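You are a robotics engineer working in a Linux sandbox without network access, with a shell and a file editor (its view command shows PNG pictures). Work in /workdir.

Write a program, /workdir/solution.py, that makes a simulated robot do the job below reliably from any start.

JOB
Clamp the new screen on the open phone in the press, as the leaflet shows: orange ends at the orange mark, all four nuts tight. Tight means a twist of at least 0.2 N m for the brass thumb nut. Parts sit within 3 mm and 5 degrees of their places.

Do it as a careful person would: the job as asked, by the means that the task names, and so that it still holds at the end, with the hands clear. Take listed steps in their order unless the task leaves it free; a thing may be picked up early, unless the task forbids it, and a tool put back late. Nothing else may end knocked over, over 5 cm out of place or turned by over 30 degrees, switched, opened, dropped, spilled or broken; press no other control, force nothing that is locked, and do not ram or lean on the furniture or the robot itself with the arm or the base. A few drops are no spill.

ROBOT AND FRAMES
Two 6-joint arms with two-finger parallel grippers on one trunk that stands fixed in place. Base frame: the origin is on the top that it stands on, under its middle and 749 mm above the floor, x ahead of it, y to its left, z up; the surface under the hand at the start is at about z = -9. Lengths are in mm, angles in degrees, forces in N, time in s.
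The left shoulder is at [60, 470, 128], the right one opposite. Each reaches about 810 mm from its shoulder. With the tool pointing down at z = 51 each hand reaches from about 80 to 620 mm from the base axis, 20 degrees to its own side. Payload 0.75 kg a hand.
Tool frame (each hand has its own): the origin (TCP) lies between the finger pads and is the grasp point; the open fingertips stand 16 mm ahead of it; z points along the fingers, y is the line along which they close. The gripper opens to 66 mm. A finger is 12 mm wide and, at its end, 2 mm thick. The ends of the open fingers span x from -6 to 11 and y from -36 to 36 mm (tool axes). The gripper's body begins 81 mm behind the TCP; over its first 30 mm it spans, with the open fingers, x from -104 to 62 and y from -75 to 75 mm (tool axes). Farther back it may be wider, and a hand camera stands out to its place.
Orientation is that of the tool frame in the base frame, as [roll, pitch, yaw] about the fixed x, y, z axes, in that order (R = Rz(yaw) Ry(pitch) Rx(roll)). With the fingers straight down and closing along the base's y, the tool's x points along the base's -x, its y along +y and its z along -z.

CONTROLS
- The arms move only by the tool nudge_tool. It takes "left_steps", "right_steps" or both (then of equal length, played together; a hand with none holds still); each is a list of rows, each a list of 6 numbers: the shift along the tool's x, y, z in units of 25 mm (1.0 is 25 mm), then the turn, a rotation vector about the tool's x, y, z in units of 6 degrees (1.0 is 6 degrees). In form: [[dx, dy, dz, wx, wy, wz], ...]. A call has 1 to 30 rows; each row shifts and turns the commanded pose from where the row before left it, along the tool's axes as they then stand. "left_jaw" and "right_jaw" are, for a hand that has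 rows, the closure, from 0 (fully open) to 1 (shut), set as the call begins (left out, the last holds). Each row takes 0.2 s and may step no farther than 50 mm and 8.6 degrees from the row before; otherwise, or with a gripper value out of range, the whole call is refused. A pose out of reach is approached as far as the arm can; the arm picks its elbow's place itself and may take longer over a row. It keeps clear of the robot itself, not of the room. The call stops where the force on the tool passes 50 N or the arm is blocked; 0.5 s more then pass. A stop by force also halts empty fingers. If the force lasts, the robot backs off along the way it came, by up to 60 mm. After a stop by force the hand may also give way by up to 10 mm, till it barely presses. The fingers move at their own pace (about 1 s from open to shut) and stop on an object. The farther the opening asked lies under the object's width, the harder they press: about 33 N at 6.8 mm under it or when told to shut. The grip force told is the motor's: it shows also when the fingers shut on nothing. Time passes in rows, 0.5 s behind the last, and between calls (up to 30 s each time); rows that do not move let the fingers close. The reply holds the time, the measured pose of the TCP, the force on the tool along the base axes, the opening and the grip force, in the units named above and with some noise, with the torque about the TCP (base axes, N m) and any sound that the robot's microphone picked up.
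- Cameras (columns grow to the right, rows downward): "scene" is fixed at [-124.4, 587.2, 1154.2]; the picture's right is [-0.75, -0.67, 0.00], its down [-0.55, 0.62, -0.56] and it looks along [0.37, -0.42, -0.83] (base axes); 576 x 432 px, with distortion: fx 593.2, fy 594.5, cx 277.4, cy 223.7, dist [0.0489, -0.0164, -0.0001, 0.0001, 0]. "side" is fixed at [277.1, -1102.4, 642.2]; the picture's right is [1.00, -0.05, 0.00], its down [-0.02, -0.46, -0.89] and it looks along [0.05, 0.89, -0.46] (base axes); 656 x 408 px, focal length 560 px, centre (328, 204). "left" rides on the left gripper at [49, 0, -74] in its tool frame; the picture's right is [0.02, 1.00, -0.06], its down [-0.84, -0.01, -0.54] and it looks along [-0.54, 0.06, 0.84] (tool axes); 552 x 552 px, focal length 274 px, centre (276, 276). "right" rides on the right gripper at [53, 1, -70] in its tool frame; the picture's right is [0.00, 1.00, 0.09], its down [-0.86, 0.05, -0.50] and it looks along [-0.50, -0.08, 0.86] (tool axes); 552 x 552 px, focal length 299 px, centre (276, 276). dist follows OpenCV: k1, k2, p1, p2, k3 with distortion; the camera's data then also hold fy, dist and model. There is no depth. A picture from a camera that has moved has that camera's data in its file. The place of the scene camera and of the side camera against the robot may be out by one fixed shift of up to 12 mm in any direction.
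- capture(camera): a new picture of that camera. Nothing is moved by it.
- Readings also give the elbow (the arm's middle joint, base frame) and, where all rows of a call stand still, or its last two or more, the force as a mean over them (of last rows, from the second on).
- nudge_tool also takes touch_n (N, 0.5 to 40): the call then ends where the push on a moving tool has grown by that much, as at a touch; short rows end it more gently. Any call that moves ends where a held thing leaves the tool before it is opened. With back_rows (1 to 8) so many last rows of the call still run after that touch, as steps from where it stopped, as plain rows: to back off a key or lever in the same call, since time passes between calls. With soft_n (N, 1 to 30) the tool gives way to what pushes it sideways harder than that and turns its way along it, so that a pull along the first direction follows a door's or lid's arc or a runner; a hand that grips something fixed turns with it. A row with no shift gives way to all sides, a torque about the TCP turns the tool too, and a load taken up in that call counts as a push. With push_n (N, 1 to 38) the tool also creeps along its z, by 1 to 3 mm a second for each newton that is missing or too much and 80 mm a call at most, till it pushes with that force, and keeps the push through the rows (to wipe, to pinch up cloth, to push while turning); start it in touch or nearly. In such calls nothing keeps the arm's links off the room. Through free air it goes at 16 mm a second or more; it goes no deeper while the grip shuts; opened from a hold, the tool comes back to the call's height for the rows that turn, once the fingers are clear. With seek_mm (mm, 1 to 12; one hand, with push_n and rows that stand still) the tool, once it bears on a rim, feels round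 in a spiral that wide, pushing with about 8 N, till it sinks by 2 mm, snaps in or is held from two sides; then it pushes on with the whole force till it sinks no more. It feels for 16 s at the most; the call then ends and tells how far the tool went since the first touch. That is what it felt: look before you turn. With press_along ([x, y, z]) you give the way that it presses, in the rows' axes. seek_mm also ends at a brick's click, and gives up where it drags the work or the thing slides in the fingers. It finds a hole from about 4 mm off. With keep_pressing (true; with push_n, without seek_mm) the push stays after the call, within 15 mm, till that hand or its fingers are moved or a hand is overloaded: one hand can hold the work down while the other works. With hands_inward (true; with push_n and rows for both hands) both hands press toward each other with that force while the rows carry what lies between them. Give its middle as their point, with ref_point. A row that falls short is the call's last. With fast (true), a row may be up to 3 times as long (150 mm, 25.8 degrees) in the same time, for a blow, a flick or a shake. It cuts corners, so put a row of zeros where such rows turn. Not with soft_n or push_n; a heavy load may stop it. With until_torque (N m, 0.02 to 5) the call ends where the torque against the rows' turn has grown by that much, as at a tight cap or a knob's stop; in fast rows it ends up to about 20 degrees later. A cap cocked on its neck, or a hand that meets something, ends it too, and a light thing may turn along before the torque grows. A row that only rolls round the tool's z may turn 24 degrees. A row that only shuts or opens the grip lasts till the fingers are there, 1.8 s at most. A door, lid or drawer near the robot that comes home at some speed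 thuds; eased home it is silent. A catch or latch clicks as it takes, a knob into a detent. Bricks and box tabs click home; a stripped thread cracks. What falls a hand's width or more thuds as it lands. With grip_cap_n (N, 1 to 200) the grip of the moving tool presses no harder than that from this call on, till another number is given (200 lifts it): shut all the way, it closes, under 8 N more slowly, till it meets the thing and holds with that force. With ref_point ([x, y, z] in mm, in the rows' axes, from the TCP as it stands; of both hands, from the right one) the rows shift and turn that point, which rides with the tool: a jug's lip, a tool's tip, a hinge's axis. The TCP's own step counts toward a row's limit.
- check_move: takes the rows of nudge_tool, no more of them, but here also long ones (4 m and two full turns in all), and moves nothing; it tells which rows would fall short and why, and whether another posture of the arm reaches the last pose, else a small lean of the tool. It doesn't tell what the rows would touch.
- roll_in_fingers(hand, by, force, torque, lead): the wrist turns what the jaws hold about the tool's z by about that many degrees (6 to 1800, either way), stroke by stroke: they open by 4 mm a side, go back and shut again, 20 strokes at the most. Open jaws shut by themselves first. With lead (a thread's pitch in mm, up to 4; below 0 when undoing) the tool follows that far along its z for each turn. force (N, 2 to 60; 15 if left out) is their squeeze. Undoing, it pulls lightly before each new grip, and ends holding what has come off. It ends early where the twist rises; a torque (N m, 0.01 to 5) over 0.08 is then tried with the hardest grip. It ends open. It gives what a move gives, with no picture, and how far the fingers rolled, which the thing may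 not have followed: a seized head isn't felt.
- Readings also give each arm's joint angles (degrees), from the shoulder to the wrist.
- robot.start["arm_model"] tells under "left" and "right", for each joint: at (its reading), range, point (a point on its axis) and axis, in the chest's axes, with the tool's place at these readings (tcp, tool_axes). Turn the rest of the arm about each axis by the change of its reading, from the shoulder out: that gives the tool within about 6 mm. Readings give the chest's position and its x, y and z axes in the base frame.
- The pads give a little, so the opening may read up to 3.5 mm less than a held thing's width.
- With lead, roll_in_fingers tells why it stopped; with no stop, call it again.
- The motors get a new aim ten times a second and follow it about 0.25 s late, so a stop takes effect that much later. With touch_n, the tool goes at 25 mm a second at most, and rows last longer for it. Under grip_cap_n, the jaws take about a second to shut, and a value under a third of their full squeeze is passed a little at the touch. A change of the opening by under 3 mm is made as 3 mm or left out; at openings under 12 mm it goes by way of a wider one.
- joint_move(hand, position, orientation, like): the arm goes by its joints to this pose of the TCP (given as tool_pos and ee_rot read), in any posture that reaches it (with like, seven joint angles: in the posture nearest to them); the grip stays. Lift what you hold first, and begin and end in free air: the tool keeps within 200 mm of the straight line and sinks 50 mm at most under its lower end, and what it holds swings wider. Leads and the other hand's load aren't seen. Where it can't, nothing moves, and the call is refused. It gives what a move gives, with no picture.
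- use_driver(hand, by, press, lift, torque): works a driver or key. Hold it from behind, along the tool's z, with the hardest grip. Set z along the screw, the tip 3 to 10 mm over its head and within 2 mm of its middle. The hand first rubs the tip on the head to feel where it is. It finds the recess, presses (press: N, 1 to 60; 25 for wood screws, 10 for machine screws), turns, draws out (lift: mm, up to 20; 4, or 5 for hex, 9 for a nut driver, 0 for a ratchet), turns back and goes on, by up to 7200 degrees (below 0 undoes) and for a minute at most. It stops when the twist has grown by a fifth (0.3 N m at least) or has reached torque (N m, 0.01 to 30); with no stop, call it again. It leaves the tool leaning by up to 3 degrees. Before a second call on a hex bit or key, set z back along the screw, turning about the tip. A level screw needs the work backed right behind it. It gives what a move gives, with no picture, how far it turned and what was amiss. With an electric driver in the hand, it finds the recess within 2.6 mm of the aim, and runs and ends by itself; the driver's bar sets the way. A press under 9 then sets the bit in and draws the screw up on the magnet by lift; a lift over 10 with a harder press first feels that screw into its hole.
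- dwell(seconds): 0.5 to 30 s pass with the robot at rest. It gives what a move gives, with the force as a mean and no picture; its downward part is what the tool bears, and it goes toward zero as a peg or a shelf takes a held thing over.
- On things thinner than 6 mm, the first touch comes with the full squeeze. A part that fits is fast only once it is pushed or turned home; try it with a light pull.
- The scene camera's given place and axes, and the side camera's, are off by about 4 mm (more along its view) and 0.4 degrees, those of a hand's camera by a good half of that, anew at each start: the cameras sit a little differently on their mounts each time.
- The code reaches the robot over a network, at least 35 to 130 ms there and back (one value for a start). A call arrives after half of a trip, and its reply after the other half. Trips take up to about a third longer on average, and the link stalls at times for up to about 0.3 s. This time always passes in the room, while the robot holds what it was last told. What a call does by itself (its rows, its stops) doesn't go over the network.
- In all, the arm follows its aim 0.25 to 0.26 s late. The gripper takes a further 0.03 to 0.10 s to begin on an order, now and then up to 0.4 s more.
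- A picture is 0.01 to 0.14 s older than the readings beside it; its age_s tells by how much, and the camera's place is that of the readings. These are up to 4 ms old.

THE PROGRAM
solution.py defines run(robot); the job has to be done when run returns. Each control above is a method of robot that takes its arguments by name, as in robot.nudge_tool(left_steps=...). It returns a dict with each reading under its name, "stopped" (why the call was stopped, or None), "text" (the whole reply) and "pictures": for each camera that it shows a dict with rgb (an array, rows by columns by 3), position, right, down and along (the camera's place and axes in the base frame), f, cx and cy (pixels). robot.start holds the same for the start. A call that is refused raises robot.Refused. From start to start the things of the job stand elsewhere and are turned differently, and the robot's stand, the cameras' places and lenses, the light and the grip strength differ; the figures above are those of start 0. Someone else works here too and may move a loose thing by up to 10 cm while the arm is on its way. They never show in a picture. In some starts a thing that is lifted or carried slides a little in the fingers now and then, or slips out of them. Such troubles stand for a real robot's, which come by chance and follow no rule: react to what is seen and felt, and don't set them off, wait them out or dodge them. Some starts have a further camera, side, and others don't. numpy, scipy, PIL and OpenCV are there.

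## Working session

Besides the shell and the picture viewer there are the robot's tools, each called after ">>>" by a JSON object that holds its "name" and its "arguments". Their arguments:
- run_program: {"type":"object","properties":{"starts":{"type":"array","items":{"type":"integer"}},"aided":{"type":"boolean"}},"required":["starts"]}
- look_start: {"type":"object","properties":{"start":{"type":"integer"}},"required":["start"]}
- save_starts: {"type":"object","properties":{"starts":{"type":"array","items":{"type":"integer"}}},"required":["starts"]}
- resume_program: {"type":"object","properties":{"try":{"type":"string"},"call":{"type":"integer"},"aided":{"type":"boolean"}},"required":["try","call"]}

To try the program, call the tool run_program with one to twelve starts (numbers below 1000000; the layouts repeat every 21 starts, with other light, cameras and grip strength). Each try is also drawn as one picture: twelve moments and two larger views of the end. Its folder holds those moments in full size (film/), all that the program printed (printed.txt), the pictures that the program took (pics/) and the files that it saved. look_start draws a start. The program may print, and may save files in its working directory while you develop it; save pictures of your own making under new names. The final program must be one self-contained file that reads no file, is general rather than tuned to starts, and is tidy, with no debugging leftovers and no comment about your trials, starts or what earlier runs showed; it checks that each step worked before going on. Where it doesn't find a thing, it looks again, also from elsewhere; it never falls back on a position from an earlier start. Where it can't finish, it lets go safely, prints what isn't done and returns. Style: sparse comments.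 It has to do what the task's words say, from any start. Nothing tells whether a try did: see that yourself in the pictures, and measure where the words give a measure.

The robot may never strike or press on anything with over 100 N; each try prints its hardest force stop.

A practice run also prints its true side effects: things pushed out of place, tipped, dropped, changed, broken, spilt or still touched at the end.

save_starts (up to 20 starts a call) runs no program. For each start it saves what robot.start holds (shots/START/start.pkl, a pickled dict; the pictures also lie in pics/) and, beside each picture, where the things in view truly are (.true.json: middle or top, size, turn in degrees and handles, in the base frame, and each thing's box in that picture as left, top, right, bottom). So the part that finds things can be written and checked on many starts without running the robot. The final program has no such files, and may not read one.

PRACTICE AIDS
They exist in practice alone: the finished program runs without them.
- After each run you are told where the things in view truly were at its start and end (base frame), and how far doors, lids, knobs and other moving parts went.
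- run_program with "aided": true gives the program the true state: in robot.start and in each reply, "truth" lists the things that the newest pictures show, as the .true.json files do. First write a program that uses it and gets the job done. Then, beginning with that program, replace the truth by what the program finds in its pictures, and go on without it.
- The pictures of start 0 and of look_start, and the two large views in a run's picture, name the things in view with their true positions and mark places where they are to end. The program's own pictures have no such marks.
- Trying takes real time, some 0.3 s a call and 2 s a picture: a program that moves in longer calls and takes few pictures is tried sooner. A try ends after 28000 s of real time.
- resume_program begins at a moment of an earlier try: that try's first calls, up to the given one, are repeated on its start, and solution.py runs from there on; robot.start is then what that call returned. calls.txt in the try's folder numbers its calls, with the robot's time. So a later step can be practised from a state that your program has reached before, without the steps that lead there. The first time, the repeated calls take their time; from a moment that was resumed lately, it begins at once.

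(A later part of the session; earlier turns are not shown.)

```bash
cd /workdir && ls && wc -l src/*.py && cat build.py
```

```text
ba.py
build.py
c1.py
c2.pkl
c2.py
c3.py
c4.py
c5.pkl
c5.py
c6.py
c7.py
c8.py
cl.py
d1.pkl
d1.py
d2.py
dev.py
hooks.py
kin.py
lay.py
layouts.pkl
lg.sh
m1.pkl
m1.py
m2.pkl
m2.py
m3.pkl
m3.py
m4.py
m5.py
m6.py
m7.py
mont.py
mv.py
pics
pv.py
r1.py
runs
s1.py
shots
show_truth.py
solution.py
src
start0
v
x1.py
x2.py
x3.py
x4.py
xlib.py
   66 src/a_geom.py
   96 src/b_shape.py
  137 src/b_tparts.py
   46 src/c_kin.py
  143 src/d_view.py
  225 src/e_arm.py
   69 src/f_world.py
  113 src/g_find.py
  119 src/h_plan.py
  493 src/i_job.py
 1507 total
import glob,sys
s=''.join(open(f).read() for f in sorted(glob.glob('/workdir/src/*.py')))
if len(sys.argv)>1:
    for f in sys.argv[2:]: s+='\n'+open(f).read()
    s+=open('/workdir/hooks.py').read()
open('/workdir/solution.py','w').write(s.rstrip()+'\n');compile(s,'s','exec')
```

```bash
cd /workdir && cat src/a_geom.py src/b_shape.py src/b_tparts.py
```

```text
"""Clamp a new screen on an open phone in the screen press."""
import itertools

import cv2
import numpy as np
from scipy.spatial import ConvexHull
from scipy.spatial.transform import Rotation

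X, Y, Z = np.eye(3)
DEG = np.pi / 180
norm = np.linalg.norm


# ---------------------------------------------------------------- poses (mm, degrees)

def rot(vec):
    return cv2.Rodrigues(np.asarray(vec, float) * DEG)[0]


def rotvec(R):
    return Rotation.from_matrix(R[:3, :3]).as_rotvec(degrees=True)


def pose(p=(0, 0, 0), R=None, yaw=0.0):
    T = np.eye(4)
    T[:3, :3] = rot(Z * yaw) if R is None else R
    T[:3, 3] = p
    return T


def inv(T):
    return pose(-T[:3, :3].T @ T[:3, 3], T[:3, :3].T)


def apply(T, pts):
    return np.asarray(pts, float) @ T[:3, :3].T + T[:3, 3]


def twist(d):
    return pose(d[:3], rot(d[3:6]))


def untwist(T):
    return np.r_[T[:3, 3], rotvec(T)]


def raised(T, dz):
    return pose(Z * dz) @ T


def yaw_of(T):
    return np.degrees(np.arctan2(T[1, 0] - T[0, 1], T[0, 0] + T[1, 1]))


def tilt_of(T):
    return np.degrees(np.arccos(np.clip(T[2, 2], -1, 1)))


def wrap(angle, period=360.0):
    return (angle + period / 2) % period - period / 2


def unit(v):
    return v / np.maximum(norm(v, axis=-1, keepdims=True), 1e-9)


# ---------------------------------------------------------------- shapes of the parts

def outline(length, width, radius=0.0, at=(0, 0)):
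    """Counter-clockwise corner points of a rounded rectangle."""
    pts = []
    for k, (sx, sy) in enumerate([(1, 1), (-1, 1), (-1, -1), (1, -1)]):
        for a in np.linspace(90 * k, 90 * k + 90, 4 if radius else 1) * DEG:
            pts.append([sx * (length / 2 - radius) + radius * np.cos(a),
                        sy * (width / 2 - radius) + radius * np.sin(a)])
    return np.array(pts) + at


def circle(radius, at=(0, 0), n=16):
    a = np.arange(n) * 2 * np.pi / n
    return np.c_[np.cos(a), np.sin(a)] * radius / np.cos(np.pi / n) + at


def level(pts, z):
    return np.c_[pts, np.full(len(pts), float(z))]


class Shape:
    """Edge samples of a part, and convex solids that tell which of them are hidden."""

    def __init__(self, spacing):
        self.spacing = spacing
        self.rows = np.zeros((0, 13))
        self.rounds, self.solids, self.planes = [], [], []

    def line(self, a, b, n1, n2, weight=1.0):
        a, b = np.array(a, float), np.array(b, float)
        n = max(1, int(norm(b - a) / self.spacing + 0.37))
        pts = a + np.outer((np.arange(n) + 0.5) / n, b - a)
        rest = np.tile(np.r_[unit(b - a), n1, n2, weight], (n, 1))
        self.rows = np.vstack([self.rows, np.c_[pts, rest]])

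    def loop(self, pts, z, face=Z, walled=False, weight=1.0):
        pts = level(pts, z)
        for a, b in zip(pts, np.roll(pts, -1, 0)):
            self.line(a, b, face, np.cross(unit(b - a), Z) if walled else face, weight)

    def solid(self, pts):
        self.solids.append(np.array(pts, float))
        self.planes.append(np.unique(ConvexHull(pts).equations.round(4), axis=0))

    def prism(self, pts, z0, z1, top=1.0, foot=0.5, upright=0.0):
        self.solid(np.vstack([level(pts, z0), level(pts, z1)]))
        if top:
            self.loop(pts, z1, Z, True, top)
        if foot:
            self.loop(pts, z0, -Z, True, foot)
        if upright:
            normals = np.cross(unit(level(np.roll(pts, -1, 0) - pts, 0)), Z)
            for p, n1, n2 in zip(pts, normals, np.roll(normals, 1, 0)):
                self.line([*p, z0], [*p, z1], n1, n2, upright)

    def cylinder(self, at, radius, z0, z1, top=1.0, foot=0.5, side=1.0, n=16):
        self.prism(circle(radius, at, n), z0, z1, top, foot)
        count = max(1, int((z1 - z0) / 2.5 + 0.37))
        for z in z0 + (np.arange(count) + 0.5) / count * (z1 - z0):
            self.rounds.append([*at, z, radius, side])

    def samples(self, eye):
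        """All edge points, their tangents and weights; those facing away weigh nothing."""
        pts, tangent, n1, n2, weight = np.split(self.rows, [3, 6, 9, 12], axis=1)
        sight = unit(eye - pts)
        facing = np.maximum((n1 * sight).sum(1), (n2 * sight).sum(1))
        weight = weight[:, 0] * (facing > 0.1)
        if self.rounds:
            axis, radius, side = np.split(np.array(self.rounds), [3, 4], axis=1)
            flat = (eye - axis) * [1, 1, 0]
            c = np.minimum(radius / (norm(flat, axis=1, keepdims=True) + 1e-6), 1)
            mid = axis + unit(flat) * radius * c
            off = np.cross(Z, unit(flat)) * radius * np.sqrt(1 - c * c)
            side = side[:, 0] * (c[:, 0] < 0.8) * np.minimum(1, 1.5 * norm(unit(eye - axis)[:, :2], axis=1))
            pts = np.vstack([pts, mid + off, mid - off])
            tangent = np.vstack([tangent, np.tile(Z, (2 * len(mid), 1))])
            weight = np.r_[weight, side, side]
        return pts, tangent, weight

    def hides(self, eye, pts, grow=-0.25):
        hidden = np.zeros(len(pts), bool)
        for planes in self.planes:
            start = pts @ planes[:, :3].T + planes[:, 3] - grow
            slope = (eye - pts) @ planes[:, :3].T
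            slope[np.abs(slope) < 1e-9] = 1e-9
            t = -start / slope
            enter = np.where(slope < 0, t, 0).max(1).clip(0)
            leave = np.where(slope > 0, t, 1).min(1).clip(None, 1)
            hidden |= enter < leave
        return hidden

    def distance(self, pts):
        return np.min([(pts @ planes[:, :3].T + planes[:, 3]).max(1) for planes in self.planes])


DECK, POST_TOP, STUD_TOP = 12.0, 44.2, 63.3
STUDS = [(38.25 * a, 47.3 * b) for a in (-1, 1) for b in (-1, 1)]


def press_shape():
    s = Shape(4)
    s.prism(outline(179.6, 123.8, 5), 0, DECK - 0.15, foot=0.2)
    s.loop(outline(8.2, 58.8, 1, (83.75, 0)), DECK)
    s.loop(outline(51.6, 8.8, 0, (0, -52.15)), DECK)
    for x, y in STUDS:
        a, b = np.sign([x, y])
        s.cylinder((x, y), 7, DECK, POST_TOP, top=0.6, foot=0.2, side=0.5)
        s.cylinder((x, y), 2.8, POST_TOP, STUD_TOP, top=0.3, foot=0, side=0.5, n=8)
        s.cylinder((55.35 * a, 17.1 * b), 2.1, DECK, 18.1, top=0.6, foot=0.3, side=0.6, n=8)
        s.prism(outline(9.6, 2, 0, (17.7 * a, 19.5 * b)), DECK, 13.1, top=0.3, foot=0.3)
        if b > 0:
            s.prism(outline(2, 41, 0, (23.55 * a, 0)), DECK, 13.1, top=0.3, foot=0.3)
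    return s


def nest_shape():
    s = Shape(2.5)
    s.prism(outline(25, 70), 0, 7.7, top=0, foot=0.7, upright=1)
    s.line([-12.5, -35, 7.7], [-12.5, 35, 7.7], Z, -X, 0.7)
    s.solid([[x, y, z] for y in (-35, 35) for x, z in [(12.5, 7.7), (12.5, 29), (5.1, 29), (3.1, 25.6), (3.1, 7.7)]])
    s.loop(outline(7.4, 70, 0, (8.8, 0)), 29, Z, True)
    for z in (7.7, 25.6):
        s.line([3.1, -29.7, z], [3.1, 29.7, z], -X, -X, 0.3)
    for a in (-1, 1):
        profile = [(35, 7.7), (35, 29), (31.7, 29), (29.7, 25.6), (29.7, 7.7)]
        s.solid([[x, a * y, z] for x in (-10.6, 3.1) for y, z in profile])
        s.loop(outline(13.7, 3.3, 0, (-3.75, 33.35 * a)), 29, Z, True)
        s.line([12.5, 35 * a, 7.7], [12.5, 35 * a, 29], X, a * Y)
        s.line([-10.6, 35 * a, 7.7], [-10.6, 35 * a, 29], -X, a * Y)
        s.line([-10.6, 29.7 * a, 7.7], [-10.6, 29.7 * a, 25.6], -X, -a * Y, 0.5)
        s.loop(circle(3.4, (-4.55, 17 * a), 12), 7.7, weight=0.7)
    return s


def slab_shape(length, width, height, radius, top=1.0, foot=0.5, prints=()):
    s = Shape(2.5 if length > 60 else 1.5)
    s.prism(outline(length, width, radius), 0, height, top, foot)
    for pts in prints:
        s.loop(pts, height)
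    return s


def phone_shape():
    s = slab_shape(124, 58, 7, 8, top=0, foot=0.1, prints=[
        outline(120.3, 54.3, 6.5), outline(12.3, 44.4, 2, (51.8, 0))])
    for pts in [[(-44, 25), (-44, 11.3), (39.8, 11.3), (39.8, 25)], [(44, 7.3), (22.3, 7.3), (22.3, -23.3), (44, -23.3)],
                [(-5.5, 13), (-5.5, 23)], [(13.3, 13), (13.3, 23)]]:
        for a, b in zip(pts, pts[1:]):
            s.line([*a, 7], [*b, 7], Z, Z)
    return s


def screen_shape():
    return slab_shape(123.3, 57.5, 2.5, 7, prints=[outline(12, 44.5, 2, (54, 0)), outline(31.4, 13.2, 0, (-34.25, -14.15))])


def bar_shape():
    s = Shape(2)
    s.prism(outline(17.8, 115.9), 0, 8.8, foot=0.7, upright=1)
    for y in (-47.25, 47.25):
        s.loop(circle(3.65, (0, y)), 8.8)
    return s


def nut_shape():
    s = Shape(2)
    s.cylinder((0, 0), 13.2, 4.2, 13.2, top=0, foot=0.4, n=32)
    s.loop(circle(13.1, n=40), 13.9)
    s.loop(circle(3.15), 13.9)
    return s


def finger_shape(opening):
    s = Shape(2)
    for a in (-1, 1):
        def at(*pts):
            return (np.array(pts) + [0.75, opening / 2, 0]) * [1, a, 1]
        far, near, outer = at([-1.3, 0, 14.5], [8.65, 0, 14.5], [8.65, 1.35, 14.5])
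        ends = at([-14.3, 2.1, -40], [19.9, 0, -30], [19.9, 13.95, -30])
        for p, q, weight in [(far, near, 3), (near, outer, 2), (far, ends[0], 1), (near, ends[1], 0.3), (outer, ends[2], 1)]:
            s.line(p, q, -Z, -Z, weight)
        s.solids.append(at([-2, 0, 15], [9, 0, 15], [9, 1.6, 15], [-20, 1, -60], [28, 0, -60], [28, 23, -60]))
        s.solids.append(at(*itertools.product((-24, 20), (-6, 25), (-58, -80))))
    return s


class Kind:
    """A sort of part.

    period: the turn that leaves it looking the same; face: the height of its plainest outline;
    paint: patches on that face (colour, length, width, x, y); grips: hand's yaw -> width held;
    tips: where the fingertips go; guide: how deep its seat is; lift: how high it is laid out.
    """

    def __init__(self, name, shape, size, period, paint, grips=None, tips=(0, 0, 1.8), guide=0.0, lift=0.0, face=None):
        self.name, self.shape, self.size, self.period = name, shape, np.array(size, float), period
        self.paint, self.face = paint, face or size[2]
        self.grips, self.tips, self.guide, self.lift = grips, np.array(tips, float), guide, lift


RIBS = 11.0
PRESS = Kind("press base", press_shape(), (180, 124, STUD_TOP), 360,
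             [("grey", 150, 110, 0, 0), ("orange", 4, 50, 83.75, 0)], face=DECK)
BED = Kind("bed", slab_shape(43.8, 35.9, 7.8, 3), (44, 36, 8), 180, [("red", 36, 28, 0, 0)],
           {0: 36, 180: 36, 90: 44, 270: 44}, (0, 0, 2.2), 1.2)
NEST = Kind("nest", nest_shape(), (25, 70, 29), 360, [("blue", 14, 60, 3, 0)],
            {90: 9.4, 270: 9.4}, (7.8, 0, 12), 6.2, face=12)
PHONE = Kind("phone", phone_shape(), (124, 58, 7), 360,
             [("black", 70, 30, -16, -8), ("orange", 7, 36, 51.8, 0), ("green", 30, 8, -25, 18)],
             {0: 58, 180: 58}, (0, 0, -1), 21, RIBS)
SCREEN = Kind("screen", screen_shape(), (124, 58, 2.5), 360,
              [("black", 56, 48, 14, 0), ("orange", 7, 36, 54, 0), ("black", 30, 8, -25, 18)],
              {0: 58, 180: 58}, (0, 0, -1.8), 14, RIBS)
PAD = Kind("pad", slab_shape(122.9, 56.8, 7.8, 6.7), (123, 57, 8), 180, [("green", 110, 48, 0, 0)],
           {0: 57, 180: 57}, guide=11.5)
PLATE = Kind("plate", slab_shape(123, 57.4, 5.9, 6.8, foot=0.2), (123, 57.4, 6), 180, [("grey", 110, 48, 0, 0)],
             {0: 57.4, 180: 57.4}, (0, 0, 0), 3.5, RIBS)
BAR = Kind("bar", bar_shape(), (18, 116, 9), 180, [("black", 11, 108, 0, 0)], {90: 18, 270: 18}, guide=19.2)
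NUT = Kind("nut", nut_shape(), (27, 27, 14), 30, [("brass", 17, 17, 0, 0)], {yaw: 27 for yaw in range(0, 360, 30)})

SEATS = {
    BED: [pose([0, 0, DECK])],
    NEST: [pose([59.9, 0, DECK]), pose([-59.9, 0, DECK], yaw=180)],
    PHONE: [pose([0, 0, 20])],
    SCREEN: [pose([0, 0, 27])],
    PAD: [pose([0, 0, 29.5])],
    PLATE: [pose([0, 0, 37.5])],
    BAR: [pose([x, 0, POST_TOP]) for x in (-38.25, 38.25)],
    NUT: [pose([x, y, STUD_TOP]) for x, y in STUDS],
}
```

```bash
cd /workdir && cat src/c_kin.py src/d_view.py
```

```text
# ---------------------------------------------------------------- arm kinematics

UPPER_ARM, FOREARM, HAND = np.array([59.55, 0.0, 300.0]), 300.05, 199.7
LOW = np.array([-170, -100, 24, -170, -100, -171.0])
HIGH = np.array([170, 68, 176, 170, 123, 171.0])
TOOL_AXES = np.array([[0, 0, 1], [0, 1, 0], [-1, 0, 0.0]])
POINT_DOWN = np.diag([-1.0, 1, -1])


def tool_down(p, yaw, pitch=0.0):
    """Fingers down, the camera looking toward yaw; pitch leans the fingers that way too."""
    return pose(p, rot(Z * yaw) @ rot(-Y * pitch) @ POINT_DOWN)


class Chain:
    def __init__(self, shoulder, sign):
        self.shoulder, self.sign = np.array(shoulder, float), sign

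    def frames(self, q):
        """The tool pose, and a point and the direction of each joint's axis."""
        s, R, p = self.sign, np.eye(3), self.shoulder
        points, axes = [], []
        links = [0 * X, UPPER_ARM, FOREARM * X, 0 * X, 0 * X, HAND * X]
        for axis, angle, link in zip([s * Z, Y, Y, s * X, Y, s * X], q - 90 * np.eye(6)[2], links):
            points.append(p)
            axes.append(R @ axis)
            R = R @ rot(axis * angle)
            p = p + R @ link
        return pose(p, R @ TOOL_AXES), np.array(points), np.array(axes)

    def forward(self, q):
        return self.frames(q)[0]

    def inverse(self, T):
        w = T[:3, 3] - HAND * T[:3, 2] - self.shoulder
        upper, bend = norm(UPPER_ARM), np.arctan2(UPPER_ARM[0], UPPER_ARM[2])
        c = (w @ w - upper ** 2 - FOREARM ** 2) / (2 * upper * FOREARM)
        elbow = np.arccos(np.clip(c, -1, 1))
        waist = np.arctan2(w[1], w[0])
        lean = np.arctan2(norm(w[:2]), w[2]) - np.arctan2(FOREARM * np.sin(elbow), upper + FOREARM * np.cos(elbow))
        M = (rot(Z * waist / DEG) @ rot(Y * ((lean + elbow) / DEG - 90))).T @ T[:3, :3] @ TOOL_AXES.T
        wrist = np.arctan2(M[1, 0], -M[2, 0]), np.arccos(np.clip(M[0, 0], -1, 1)), np.arctan2(M[0, 1], M[0, 2])
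        s = self.sign
        return np.degrees([s * waist, lean - bend, elbow + bend, s * wrist[0], wrist[1], s * wrist[2]])


# ---------------------------------------------------------------- fitting shapes to pictures

def sample(image, uv):
    uv = np.ascontiguousarray(uv, np.float32)
    return cv2.remap(image, uv, None, cv2.INTER_LINEAR, borderMode=cv2.BORDER_CONSTANT)


class Fit:
    def __init__(self, T, score=0.0, count=0, info=None, scale=1.0):
        self.T, self.score, self.count, self.scale = T, score, count, scale
        self.info = np.zeros((6, 6)) if info is None else info


class View:
    """One picture. T is the camera's pose; `free` masks out what the hand covers."""

    def __init__(self, picture):
        self.rgb = np.ascontiguousarray(picture["rgb"], np.uint8)
        self.f = np.array([picture["f"], picture.get("fy", picture["f"])], float)
        self.c = np.array([picture["cx"], picture["cy"]], float) - 0.5
        self.k = np.array(picture.get("dist", [0, 0]), float)[:2]
        u, _, vt = np.linalg.svd(np.array([picture[k] for k in ("right", "down", "along")]).T)
        self.T = pose(picture["position"], u @ vt)
        self.free = np.zeros(self.rgb.shape[:2], np.float32)
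        self.free[3:-3, 3:-3] = 1
        self.smooth = cv2.GaussianBlur(self.rgb.astype(np.float32), (0, 0), 0.8)
        soft = cv2.GaussianBlur(np.log(self.rgb.astype(np.float32) + 30), (0, 0), 0.8)
        self.gx = cv2.Scharr(soft, cv2.CV_32F, 1, 0, scale=1 / 32)
        self.gy = cv2.Scharr(soft, cv2.CV_32F, 0, 1, scale=1 / 32)
        self.grain = max(0.018, 3.5 * float(np.median(norm(self.gx[::4, ::4], axis=2))))

    def pixels(self, cam_pts):
        xy = cam_pts[..., :2] / np.maximum(cam_pts[..., 2:], 1.0)
        r2 = np.minimum((xy * xy).sum(-1, keepdims=True), 1.5)
        return xy * (1 + self.k[0] * r2 + self.k[1] * r2 * r2) * self.f + self.c

    def project(self, pts):
        return self.pixels(apply(inv(self.T), pts))

    def sees(self, pts):
        return sample(self.free, self.project(pts)[None])[0] > 0.9

    def cover(self, shape, T):
        for solid in shape.solids:
            hull = cv2.convexHull(self.project(apply(T, solid)).clip(-9000, 9000).astype(np.int32))
            cv2.fillConvexPoly(self.free, hull, 0)
            cv2.polylines(self.free, [hull], True, 0, 7)

    def strength(self, uv, normal):
        """Edge strength across the normal, and its worth between 0 and 1."""
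        gx, gy = sample(self.gx, uv), sample(self.gy, uv)
        nx, ny = normal[..., :1], normal[..., 1:]
        across = ((gx * nx + gy * ny) ** 2).sum(-1)
        along = ((gx * ny - gy * nx) ** 2).sum(-1)
        return np.sqrt(across), across / (across + 4 * along + self.grain ** 2) * sample(self.free, uv)

    def edges(self, shape, T, scale, others=()):
        """Visible edge points (part frame, scaled), their pixels, normals and weights."""
        eye = apply(inv(T), self.T[:3, 3]) / scale
        pts, tangent, weight = shape.samples(eye)
        keep = (weight > 0) & self.sees(apply(T, pts * scale))
        keep[keep] = ~shape.hides(eye, pts[keep])
        for other, at in others:
            local = apply(inv(at) @ T, pts[keep] * scale) / scale
            keep[keep] = ~other.hides(apply(inv(at), self.T[:3, 3]) / scale, local)
        self.kept = np.flatnonzero(keep)
        pts, tangent, weight = pts[keep] * scale, tangent[keep], weight[keep]
        M = inv(self.T) @ T
        uv = self.pixels(apply(M, pts))
        along = unit(self.pixels(apply(M, pts + 0.1 * tangent)) - uv)
        return pts, uv, along[:, ::-1] * [1, -1], weight

    def peaks(self, uv, normal, reach):
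        steps = np.arange(-reach - 1, reach + 1.1, 1.0)
        size, worth = self.strength(uv[:, None] + normal[:, None] * steps[:, None], normal[:, None])
        a, b, c = size[:, :-2], size[:, 1:-1], size[:, 2:]
        top = (b >= a) & (b > c)
        offset = steps[1:-1] + np.where(top, 0.5 * (a - c) / np.minimum(a - 2 * b + c, -1e-9), 0)
        rival = cv2.dilate(b, np.ones((1, 9), np.uint8)) + 1e-9
        return offset, worth[:, 1:-1] * top * np.sqrt(b / rival)

    def fit(self, shape, T, scale, sigma, blur=4.0, others=(), prior=None, pivot=None, stretch=0.0):
        """Pull the shape onto the picture's edges.

        sigma is how far the pose may be from `prior`, along and about the axes of `pivot`.
        """
        prior = T if prior is None else prior
        pivot = prior if pivot is None else pivot
        into = inv(pivot) @ prior
        cam = inv(self.T) @ pivot
        d = np.r_[untwist(inv(pivot) @ T @ inv(into)), 0.0]
        stiff = np.diag(1 / np.r_[sigma, max(stretch, 1e-5)] ** 2)
        while True:
            pts, uv, normal, weight = self.edges(shape, pivot @ twist(d) @ into, scale * (1 + d[6]), others)
            if len(pts) < 8:
                return Fit(T, scale=scale)
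            pts = pts / (1 + d[6])
            offset, worth = self.peaks(uv, normal, np.ceil(2.5 * blur))
            for _ in range(4):
                D = twist(d)
                arm = apply(into, pts * (1 + d[6])) @ D[:3, :3].T
                q = apply(cam, arm + D[:3, 3])
                gap = offset - ((self.pixels(q) - uv) * normal).sum(1)[:, None]
                like = worth * np.exp(-0.5 * (gap / blur) ** 2)
                total = like.sum(1) + 1e-9
                residual = (like * gap).sum(1) / total
                g = normal * self.f / q[:, 2:]
                g = np.c_[g, -(g * q[:, :2]).sum(1) / q[:, 2]] @ cam[:3, :3]
                J = np.c_[g, np.cross(arm, g) * DEG, (g * (pts @ (D @ into)[:3, :3].T)).sum(1)]
                w = weight * total / (total + 0.25) / (2.0 * blur) ** 2
                info = J.T @ (J * w[:, None])
                d += np.linalg.solve(info + stiff, J.T @ (w * residual) - stiff @ d)
            if blur <= 0.9:
                break
            blur = max(0.9, blur * 0.6)
        self.match = (self.kept, self.pixels(q) + normal * residual[:, None], normal, w)
        score = (weight * like.max(1)).sum() / weight.sum()
        return Fit(pivot @ twist(d) @ into, score, weight.sum(), info[:6, :6], scale * (1 + d[6]))

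    def search(self, shape, T, scale, shift, turns=(0,), step=1.5, others=(), count=3):
        """Slide and turn the shape in its own plane; the poses whose edges match best."""
        grid = np.arange(-shift, shift + 0.01, step)
        grid = level(np.stack(np.meshgrid(grid, grid), -1).reshape(-1, 2), 0)
        found = []
        for turn in turns:
            at = T @ pose(yaw=turn)
            pts, _, normal, weight = self.edges(shape, at, scale, others)
            if len(pts) < 8:
                continue
            some = np.linspace(0, len(pts) - 1, min(len(pts), 120)).astype(int)
            uv = self.pixels(apply(inv(self.T) @ at, pts[some] + grid[:, None]))
            worth = self.strength(uv, normal[None, some].astype(np.float32))[1]
            score = worth @ weight[some] / weight[some].sum()
            found += [(score[i], at @ pose(grid[i])) for i in np.argsort(-score)[:4 * count]]
        best = []
        for _, at in sorted(found, key=lambda item: -item[0]):
            if all(norm(untwist(inv(other) @ at) * [1, 1, 1, 0, 0, 0.3]) > 2 * step for other in best):
                best.append(at)
            if len(best) == count:
                break
        return best
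```

```bash
cd /workdir && cat src/e_arm.py src/f_world.py src/g_find.py
```

```text
# ---------------------------------------------------------------- one arm

OPEN = 66.0
FRONT = 430.0  # the hand roams freely only this side of the leaflet


class Trouble(Exception):
    pass


class Arm:
    """Moves the true tool pose, making up for joint offsets, sag and friction."""

    def __init__(self, robot, side):
        self.robot, self.side = robot, side
        self.sign = 1 if side == "right" else -1
        shoulder = np.add(robot.start["arm_model"][side]["point"][1], np.round(robot.start["chest position"]))
        self.chain = Chain(shoulder, self.sign)
        self.errors = np.zeros(18)  # joint offsets, flex under weight, camera mount, shoulder
        self.slack = np.array([[0, 1.0, 0.65, 0, 0, 0], [0.35, 0.65, 0.5, 0.1, 0.25, 0.35]]).T
        self.slack_cov = np.tile(np.diag([0.3, 0.15]) ** 2, (6, 1, 1))
        self.read(robot.start)
        self.aim = None
        self.sigma = np.repeat([1.0, 2.5, 0.4, 2.5, 0.25, 4.0], 3)
        self.find_mount(View(robot.start["pictures"][side]))

    def read(self, reply):
        self.reply = reply
        self.width = reply[self.side + "_gripper_width"]
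        q = np.delete(np.array(reply[self.side + "_joint angles"], float), 2)
        R = Rotation.from_euler("xyz", reply[self.side + "_ee_rot"], degrees=True).as_matrix()
        T = self.chain.forward(q)
        gap = np.r_[reply[self.side + "_tool_pos"] - T[:3, 3], rotvec(R @ T[:3, :3].T)]
        J = self.jacobian(q)
        self.q = q + np.linalg.solve(J.T @ J + np.eye(6), J.T @ gap)

    def jacobian(self, q, point=None):
        T, points, axes = self.chain.frames(q)
        return np.c_[np.cross(axes, (T[:3, 3] if point is None else point) - points) * DEG, axes].T

    def loads(self, q):
        """How much the arm's weight pulls on each joint, as a share of the usual."""
        T, points, axes = self.chain.frames(q)
        mass = [0.4 * points[2] + 0.6 * points[3]] * 2 + [points[3]] + [T[:3, 3]] * 3
        return (np.cross(mass - points, -Z) * axes).sum(1) / [1, 350, 300, 200, 200, 1]

    def error_map(self, q):
        return np.c_[np.eye(6), self.loads(q)[:, None] * np.eye(3)[[0, 0, 1, 2, 2, 2]]]

    def tool(self, q=None):
        q = self.q if q is None else q
        return pose(self.errors[15:]) @ self.chain.forward(q + self.error_map(q) @ self.errors[:9])

    def camera(self, q=None):
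        return self.tool(q) @ self.mount @ twist(self.errors[9:15])

    def joints(self, T):
        q = self.chain.inverse(pose(-self.errors[15:]) @ T)
        return q - self.error_map(q - self.errors[:6]) @ self.errors[:9]

    def margin(self, T):
        """Degrees left to the nearest joint limit; below zero the pose is out of reach."""
        q = self.joints(T)
        return min((q - LOW).min(), (HIGH - q).min())

    def sag(self, q):
        return self.slack[:, 0] + [0, 1.0, 0.65, 0, 0, 0] * (self.loads(q) - 1) + [0, 0, 0, 0.5, 1.0, 0] * self.loads(q)

    def call(self, name, **args):
        self.read(getattr(self.robot, name)(**args))
        if self.reply["stopped"] or "short" in self.reply["text"]:
            self.aim = None
            raise Trouble(f"the {self.side} arm stopped ({self.reply['stopped'] or 'out of reach'})")

    def jump(self, q):
        """Joint move to an absolute aim."""
        aim = np.clip(q - self.sag(q), LOW - 1.5, HIGH + 1.5)
        T = self.chain.forward(aim)
        self.aim = aim
        try:
            self.call("joint_move", hand=self.side, position=T[:3, 3].tolist(), like=np.insert(aim, 2, 0).tolist(),
                      orientation=Rotation.from_matrix(T[:3, :3]).as_euler("xyz", degrees=True).tolist())
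        except self.robot.Refused as refusal:
            self.aim = None
            raise Trouble(f"the {self.side} arm finds no way ({refusal})")

    def send(self, aims, **extra):
        """Play a list of joint aims as rows."""
        rows, T = [], self.chain.forward(self.aim)
        for aim in aims:
            aim = np.clip(aim, LOW - 1.5, HIGH + 1.5)
            step = untwist(inv(T) @ self.chain.forward(aim))
            pieces = int(max(norm(step[:3]) / 45, norm(step[3:]) / 8)) + 1
            for k in range(1, pieces + 1):
                after = self.chain.forward(self.aim + (aim - self.aim) * k / pieces)
                rows.append((untwist(inv(T) @ after) / [25, 25, 25, 6, 6, 6]).tolist())
                T = after
            self.aim = aim
        for first in range(0, len(rows), 30):
            self.call("nudge_tool", **{self.side + "_steps": rows[first:first + 30]}, **extra)

    def follow(self, path, rest=1, learn=True):
        """Lead the joints along a path, each aimed ahead by the width of its friction."""
        if self.aim is None:
            self.jump(self.q)
        start, last, way, run, aims = self.q, self.q, np.zeros(6), np.zeros(6), []
        needed = np.abs(np.array(path) - start).max(0) > [0.02, 0.02, 0.03, 0.04, 0.04, 0.1]
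        for q in path:
            new_way = np.where(np.abs(q - last) > 0.004, np.sign(q - last), way) * needed
            run = np.where(new_way == way, run, 0) + np.abs(q - last)
            way, last = new_way, q
            if not aims:
                aims.append(start - self.sag(start) + 0.8 * way * self.slack[:, 1])
            aims.append(q - self.sag(q) + way * self.slack[:, 1])
        self.send(aims + aims[-1:] * rest)
        if learn:
            self.learn(start, way, run)

    def learn(self, start, way, run):
        lag = self.q - self.aim - self.sag(self.q) + way * self.slack[:, 1]
        drift = min(0.2, 0.01 * np.abs(self.q - start).max()) + 0.015
        for j in range(6):
            self.slack_cov[j] += np.diag([drift, 0.4 * drift]) ** 2
            moved = abs(self.q[j] - start[j]) > 0.07
            if way[j] and (moved or (lag[j] * way[j] < 0 and run[j] > 0.04)):
                h = np.array([1, -way[j]])
                gain = self.slack_cov[j] @ h / (h @ self.slack_cov[j] @ h + 0.05 ** 2)
                self.slack[j] += gain * np.clip(lag[j], -0.6, 0.6)
                self.slack_cov[j] -= np.outer(gain, h @ self.slack_cov[j])
        self.slack[:, 1] = self.slack[:, 1].clip(0, 1.6)

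    def within_reach(self, T):
        """The pose, with the fingers leaning away from the shoulder if that is needed to get there."""
        across = np.cross(unit((T[:3, 3] - self.chain.shoulder) * [1, 1, 0]), Z)
        for lean in range(25):
            leaning = pose(T[:3, 3], rot(across * lean) @ T[:3, :3])
            if self.joints(leaning)[2] > LOW[2] + 0.5:
                break
        return leaning

    def nearby(self, T, q):
        """Joint angles for T that keep the wrist's roll close to that in q."""
        new = self.joints(T)
        new[5] = np.clip(q[5] + wrap(new[5] - q[5]), LOW[5], HIGH[5])
        return new

    def line(self, start, end, step, detour=None):
        """Joint angles that take the tool along a straight line, or the detour of it."""
        a, b = self.tool(start), self.tool(end)
        n = int(max(norm((b - a)[:3, 3]), 3 * np.abs(end - start).max()) / step) + 1
        path = []
        for share in np.arange(1, n) / n:
            q = start + share * (end - start)
            between, R = a + share * (b - a), self.tool(q)[:3, :3]
            R = rot(np.cross(R[:, 2], unit(between[:3, 2])) / DEG) @ R
            p = detour(between[:3, 3]) if detour else between[:3, 3]
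            path.append(np.r_[self.joints(pose(p, R))[:5], q[5]])
        return path + [end]

    def glide(self, T, step=12.0, **options):
        self.follow(self.line(self.q, self.nearby(T, self.q), step), **options)

    def travel(self, T, floor, step=25.0):
        """Go anywhere: above floor(point), clear of the robot, and straight in and out beside the leaflet."""
        def detour(p):
            p = np.array([min(p[0], FRONT), p[1], p[2]])
            for centre, radius in ((self.chain.shoulder, 225), (0 * Z, 190)):
                out = (p - centre) * [1, 1, 0]
                p += unit(out) * max(0, radius - norm(out))
            return np.r_[p[:2], max(p[2], floor(p))]

        if self.margin(T) < -1:
            raise Trouble(f"the {self.side} arm does not reach that far")
        ends = self.q, self.joints(T)
        gates = [self.nearby(self.within_reach(pose(detour(self.tool(q)[:3, 3]), self.tool(q)[:3, :3])), q) for q in ends]
        self.follow(self.line(ends[0], gates[0], step) + self.line(*gates, step, detour) + self.line(gates[1], ends[1], step))

    def settle(self, T, tolerance=0.4, tries=4):
        for _ in range(tries):
            here = self.tool()
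            miss = (T[:3, 3] - here[:3, 3]) * [1, 1, 0.5]
            if norm(miss) < tolerance and norm(rotvec(T @ inv(here))) < tolerance:
                break
            self.glide(T)

    def play(self, rows, **extra):
        if self.aim is None:
            self.jump(self.q)
        self.call("nudge_tool", **{self.side + "_steps": rows}, **extra)

    def jaws(self, width, squeeze=200, rows=4):
        """Move the fingers, with the joints eased so that the hand stays where it is."""
        if self.aim is None:
            self.jump(self.q)
        closure = float(np.clip(1 - width / OPEN, 0, 1))
        self.send([self.q - self.sag(self.q)] * rows, grip_cap_n=squeeze, **{self.side + "_jaw": closure})

    def roll(self, angle, step=24.0, rest=0):
        """Turn about the fingers' axis alone; clockwise from above is positive."""
        n = int(abs(angle) / step) + 1
        self.play([[0, 0, 0, 0, 0, float(angle / n / 6)]] * n + [[0] * 6] * rest)
        self.aim = self.aim + np.eye(6)[5] * self.sign * angle

    def rolled(self):
        return self.sign * self.q[5]

    def look(self, reply=None):
        view = View((reply or self.robot.capture(camera=self.side))["pictures"][self.side])
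        view.arm, view.q, view.T = self, self.q, self.camera()
        view.cover(finger_shape(self.width), self.tool())
        return view

    def find_mount(self, view):
        """Where the camera sits on the hand, from the open fingers in its picture."""
        self.mount = view.T = inv(self.chain.forward(self.q)) @ view.T
        fingers = finger_shape(self.width)
        sight = pose(R=self.mount[:3, :3])
        starts = [sight @ pose(p) @ inv(sight) for p in itertools.product((-3, 0, 3), repeat=3)]
        best = max((view.fit(fingers, T, 1, [2.5, 2.5, 2.5, 0.2, 0.2, 0.2], 4, prior=np.eye(4)) for T in starts),
                   key=lambda fit: fit.score)
        if best.score > 0.6:
            self.mount = inv(best.T) @ self.mount
            self.sigma[9:12] = 0.5


# ---------------------------------------------------------------- calibration

class Spot:
    """Where a part lies flat: x, y, height over the table (unscaled) and yaw."""

    def __init__(self, x, y, lift, yaw, doubt=0.05):
        self.value = np.array([x, y, lift, yaw], float)
        self.prior, self.sigma = self.value.copy(), np.array([30, 30, doubt, 30])


class Sighting:
    """A part's pose against a hand camera. Of a rough one, distance and tilt count for little."""

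    def __init__(self, spot, view, fit, rough=False):
        self.spot, self.arm, self.q = spot, view.arm, view.q
        self.seen, self.scale = inv(view.T) @ fit.T, fit.scale
        noise = np.diag([0.25, 0.25, 0.25, 0.15 + 5 * rough, 0.15 + 5 * rough, 0.15]) ** 2
        ray = unit(inv(self.seen)[:3, 3])
        noise[:3, :3] += rough * np.outer(ray, ray) * 30 ** 2
        self.info = np.linalg.solve(np.eye(6) + fit.info @ noise, fit.info)


class World:
    """Solves for the arms' errors, the table's height, the kit's size and the spots together."""

    def __init__(self, arms):
        self.arms, self.sightings = arms, []
        self.table, self.scale = -5.0, 1.0

    def pose(self, spot):
        x, y, lift, yaw = spot.value
        return pose([x, y, self.table + lift * self.scale], yaw=yaw)

    def residual(self, sighting):
        """A sighting's miss, and its change with the arm's errors, table and scale, and the spot."""
        arm, camera = sighting.arm, sighting.arm.camera(sighting.q)
        seen = camera @ pose(sighting.seen[:3, 3] * self.scale / sighting.scale, sighting.seen[:3, :3])
        ray, spread = seen[:3, 3] - camera[:3, 3], arm.error_map(sighting.q)
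        J = np.zeros((6, 24))
        J[:, :9] = -arm.jacobian(sighting.q + spread @ arm.errors[:9], seen[:3, 3]) @ spread
        J[:3, 9:12] = J[3:, 12:15] = -camera[:3, :3]
        J[:3, 12:15] = -np.cross(camera[:3, :3].T, ray).T * DEG
        J[:3, 15:18] = -np.eye(3)
        J[:3, 19] = Z * sighting.spot.value[2] - ray / self.scale
        J[2, 18] = J[0, 20] = J[1, 21] = J[5, 23] = 1
        J[2, 22] = self.scale
        return untwist(inv(seen) @ self.pose(sighting.spot)), np.kron(np.eye(2), seen[:3, :3].T) @ J

    def solve(self, rounds=4):
        spots = list(dict.fromkeys(s.spot for s in self.sightings))
        prior = np.concatenate([np.zeros(36), [-5, 1]] + [s.prior for s in spots])
        sigma = np.concatenate([a.sigma for a in self.arms] + [[8, 0.06]] + [s.sigma for s in spots])
        for left in range(rounds, 0, -1):
            x = np.concatenate([a.errors for a in self.arms] + [[self.table, self.scale]] + [s.value for s in spots])
            H, g = np.diag(sigma ** -2), (x - prior) / sigma ** 2
            for s in self.sightings:
                r, J = self.residual(s)
                at = np.r_[18 * self.arms.index(s.arm) + np.arange(18), 36, 37, 38 + 4 * spots.index(s.spot) + np.arange(4)]
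                s.misfit = r @ s.info @ r
                JW = J.T @ s.info / (1 + s.misfit / (10 * 6 ** max(0, left - 2)))
                H[np.ix_(at, at)] += JW @ J
                g[at] += JW @ r
            x -= np.linalg.solve(H, g)
            self.arms[0].errors, self.arms[1].errors, (self.table, self.scale) = x[:18], x[18:36], x[36:38]
            for spot, value in zip(spots, x[38:].reshape(-1, 4)):
                spot.value = value
        self.cov = np.linalg.inv(H)


# ---------------------------------------------------------------- finding parts

BENCH = np.array([[-40, -400], [720, 560.0]])
COLOURS = {  # hue, its spread, range of saturation, range of value
    "red": (3, 16, 0.5, 1, 0.25, 1), "orange": (22, 20, 0.4, 1, 0.35, 1), "brass": (48, 26, 0.3, 1, 0.2, 1),
    "green": (150, 32, 0.27, 1, 0.15, 1), "blue": (217, 14, 0.48, 1, 0.15, 1),
    "grey": (0, 180, 0, 0.27, 0.33, 1), "black": (0, 180, 0, 0.4, 0, 0.48)}


def coloured(view, colour, pts):
    """Where points have that colour, and where they are in view at all."""
    uv = view.project(pts)
    seen = sample(view.free, uv) > 0.9
    h, s, v = cv2.split(cv2.cvtColor((sample(view.smooth, uv) + 4) / 259, cv2.COLOR_RGB2HSV))
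    hue, spread, s0, s1, v0, v1 = COLOURS[colour]
    match = (np.abs(wrap(h - hue)) <= spread) & (s >= s0) & (s <= s1) & (v >= v0) & (v <= v1)
    return (match | (colour == "brass") & (v > 0.9) & (s < 0.4)) & seen, seen


def paint_share(view, kind, T, scale):
    """How well the worst of the part's patches shows its colour."""
    shares = []
    for colour, length, width, x, y in kind.paint:
        grid = np.stack(np.meshgrid(*[np.linspace(-0.5, 0.5, 9)] * 2, [0]), -1)[:, :, 0]
        match, seen = coloured(view, colour, apply(T, (grid * [length, width, 0] + [x, y, kind.face]) * scale))
        shares.append(match.sum() / max(seen.sum(), 25))
    return min(shares)


def propose(view, kind, z, scale, count):
    """Likely poses of a part standing at height z, from its outline and colour as seen from above."""
    cell = 4.0 if kind is PRESS else 2.5
    eye = view.T[:3, 3]
    low, high = np.maximum(BENCH[0], eye[:2] - 480), np.minimum(BENCH[1], eye[:2] + 480)
    xs, ys = (np.arange(a, b, cell * scale) for a, b in zip(low, high))
    grid = np.stack(np.meshgrid(xs, ys, [z + kind.face * scale]), -1)[:, :, 0]
    paint, seen = coloured(view, kind.paint[0][0], grid)
    seen &= (norm(grid - eye, axis=2) < 540) & ((grid - eye) @ view.T[:3, 2] > 20)
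    paint = (paint & seen).astype(np.float32)
    if paint.sum() < 10:
        return []
    image = cv2.GaussianBlur(np.log(sample(view.smooth, view.project(grid)) + 30), (0, 0), 0.7)
    g = cv2.Scharr(image, -1, 1, 0, scale=1 / 32) + 1j * cv2.Scharr(image, -1, 0, 1, scale=1 / 32)
    field = (g * g).sum(2) / ((np.abs(g) ** 2).sum(2) + 0.05 ** 2) * cv2.erode(seen.astype(np.uint8), None)
    field = np.dstack([field.real, field.imag]).astype(np.float32)
    half = int(norm(kind.size[:2]) / 2 / cell) + 4
    patch = np.stack(np.meshgrid(*[np.arange(-half, half + 1) * cell] * 2), -1)
    radius = kind.size[0] / 2 if kind is NUT else 4.0
    yaws = [0] if kind is NUT else np.linspace(0, 180, half, endpoint=False)
    scores = []
    for yaw in yaws:
        local = patch @ rot(Z * yaw)[:2, :2]
        q = np.abs(local) - kind.size[:2] / 2 + radius
        out = np.maximum(q, 0) + 1e-3 * (q == q.max(2, keepdims=True))
        depth = (norm(out, axis=2) + np.minimum(q.max(2), 0) - radius) / cell
        normal = (unit(out * np.sign(local)) @ [1, 1j]) * np.exp(1j * yaw * DEG)
        rim, inside, ring = (a / a.sum() for a in (np.exp(-depth ** 2), depth < -0.5, np.abs(depth - 3) < 1))
        edge = rim * normal ** 2
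        edges = cv2.filter2D(field[..., 0], -1, edge.real) + cv2.filter2D(field[..., 1], -1, edge.imag)
        filled = cv2.filter2D(paint, -1, inside)
        scores.append(filled * (edges + 0.5 * (filled - cv2.filter2D(paint, -1, ring))))
    best, turn = np.max(scores, 0), np.argmax(scores, 0)
    rows, cols = np.nonzero((best > 0.15) & (best == cv2.dilate(best, np.ones((11, 11), np.uint8))))
    order = np.argsort(-best[rows, cols])[:count]
    return [pose([xs[c], ys[r], z], yaw=yaws[turn[r, c]]) for r, c in zip(rows[order], cols[order])]


def examine(view, kind, T, scale, shift=6.0, turn=6, others=(), loose=1.0):
    """The best fit of a part lying near pose T; `loose` frees its height and tilt."""
    turns = [0] if kind is NUT else range(-turn, turn + 1, 3)
    sigma = [5, 5, 2 * loose, loose, loose, 0.1 if kind is NUT else 4]
    starts = view.search(kind.shape, T, scale, shift, turns, max(1.0, shift / 15), others, 1 + int(shift / 6))
    fits = [view.fit(kind.shape, start, scale, sigma, 4, others) for start in starts]
    return max(fits, key=lambda fit: fit.score, default=Fit(T))


def share_in_view(view, kind, T, scale):
    grid = np.array(list(itertools.product(*[np.linspace(-0.5, 0.5, 5)] * 2)))
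    return view.sees(apply(T, level(grid * kind.size[:2], kind.face) * scale)).mean()


def scan(view, kind, z, scale, loose=1.0):
    """Fits of all that looks like this kind of part in a picture, best first."""
    found = []
    for T in propose(view, kind, z, scale, len(SEATS.get(kind, [])) + 2):
        turns = (0, 90) if kind is BED else (0, 180) if kind.period == 360 else (0,)
        for way in (T @ pose(yaw=turn) for turn in turns):
            if share_in_view(view, kind, way, scale) > 0.55 and (kind is PRESS or paint_share(view, kind, way, scale) > 0.3):
                fit = examine(view, kind, way, scale, 9 if kind in (NEST, PRESS) else 3, 15 if kind is NEST else 3, (), loose)
                if fit.score > 0.4 and paint_share(view, kind, fit.T, scale) > 0.6:
                    found.append(fit)
    return sorted(found, key=lambda fit: -fit.score)


def support(views, kind, T, scale):
    """How well all the pictures that should show a part at T agree with it."""
    total, weights = 0.0, 0.25
    for view in views:
        distance, share = norm(view.T[:3, 3] - T[:3, 3]), share_in_view(view, kind, T, scale)
        if distance < 520 and share > 0.7:
            fit = examine(view, kind, T, scale, 5, 0)
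            weight = share * min(1, (380 / distance) ** 2)
            total += weight * fit.score * (0.3 + 0.7 * paint_share(view, kind, fit.T, scale))
            weights += weight
    return total / weights


def footprint_gap(kind, T, scale, pts):
    """Level distance of points from a part's outline; below zero they are inside."""
    q = np.abs(apply(inv(pose(T[:3, 3], yaw=yaw_of(T))), pts)[..., :2]) - kind.size[:2] * scale / 2
    return norm(np.maximum(q, 0), axis=-1) + np.minimum(q.max(-1), 0)
```

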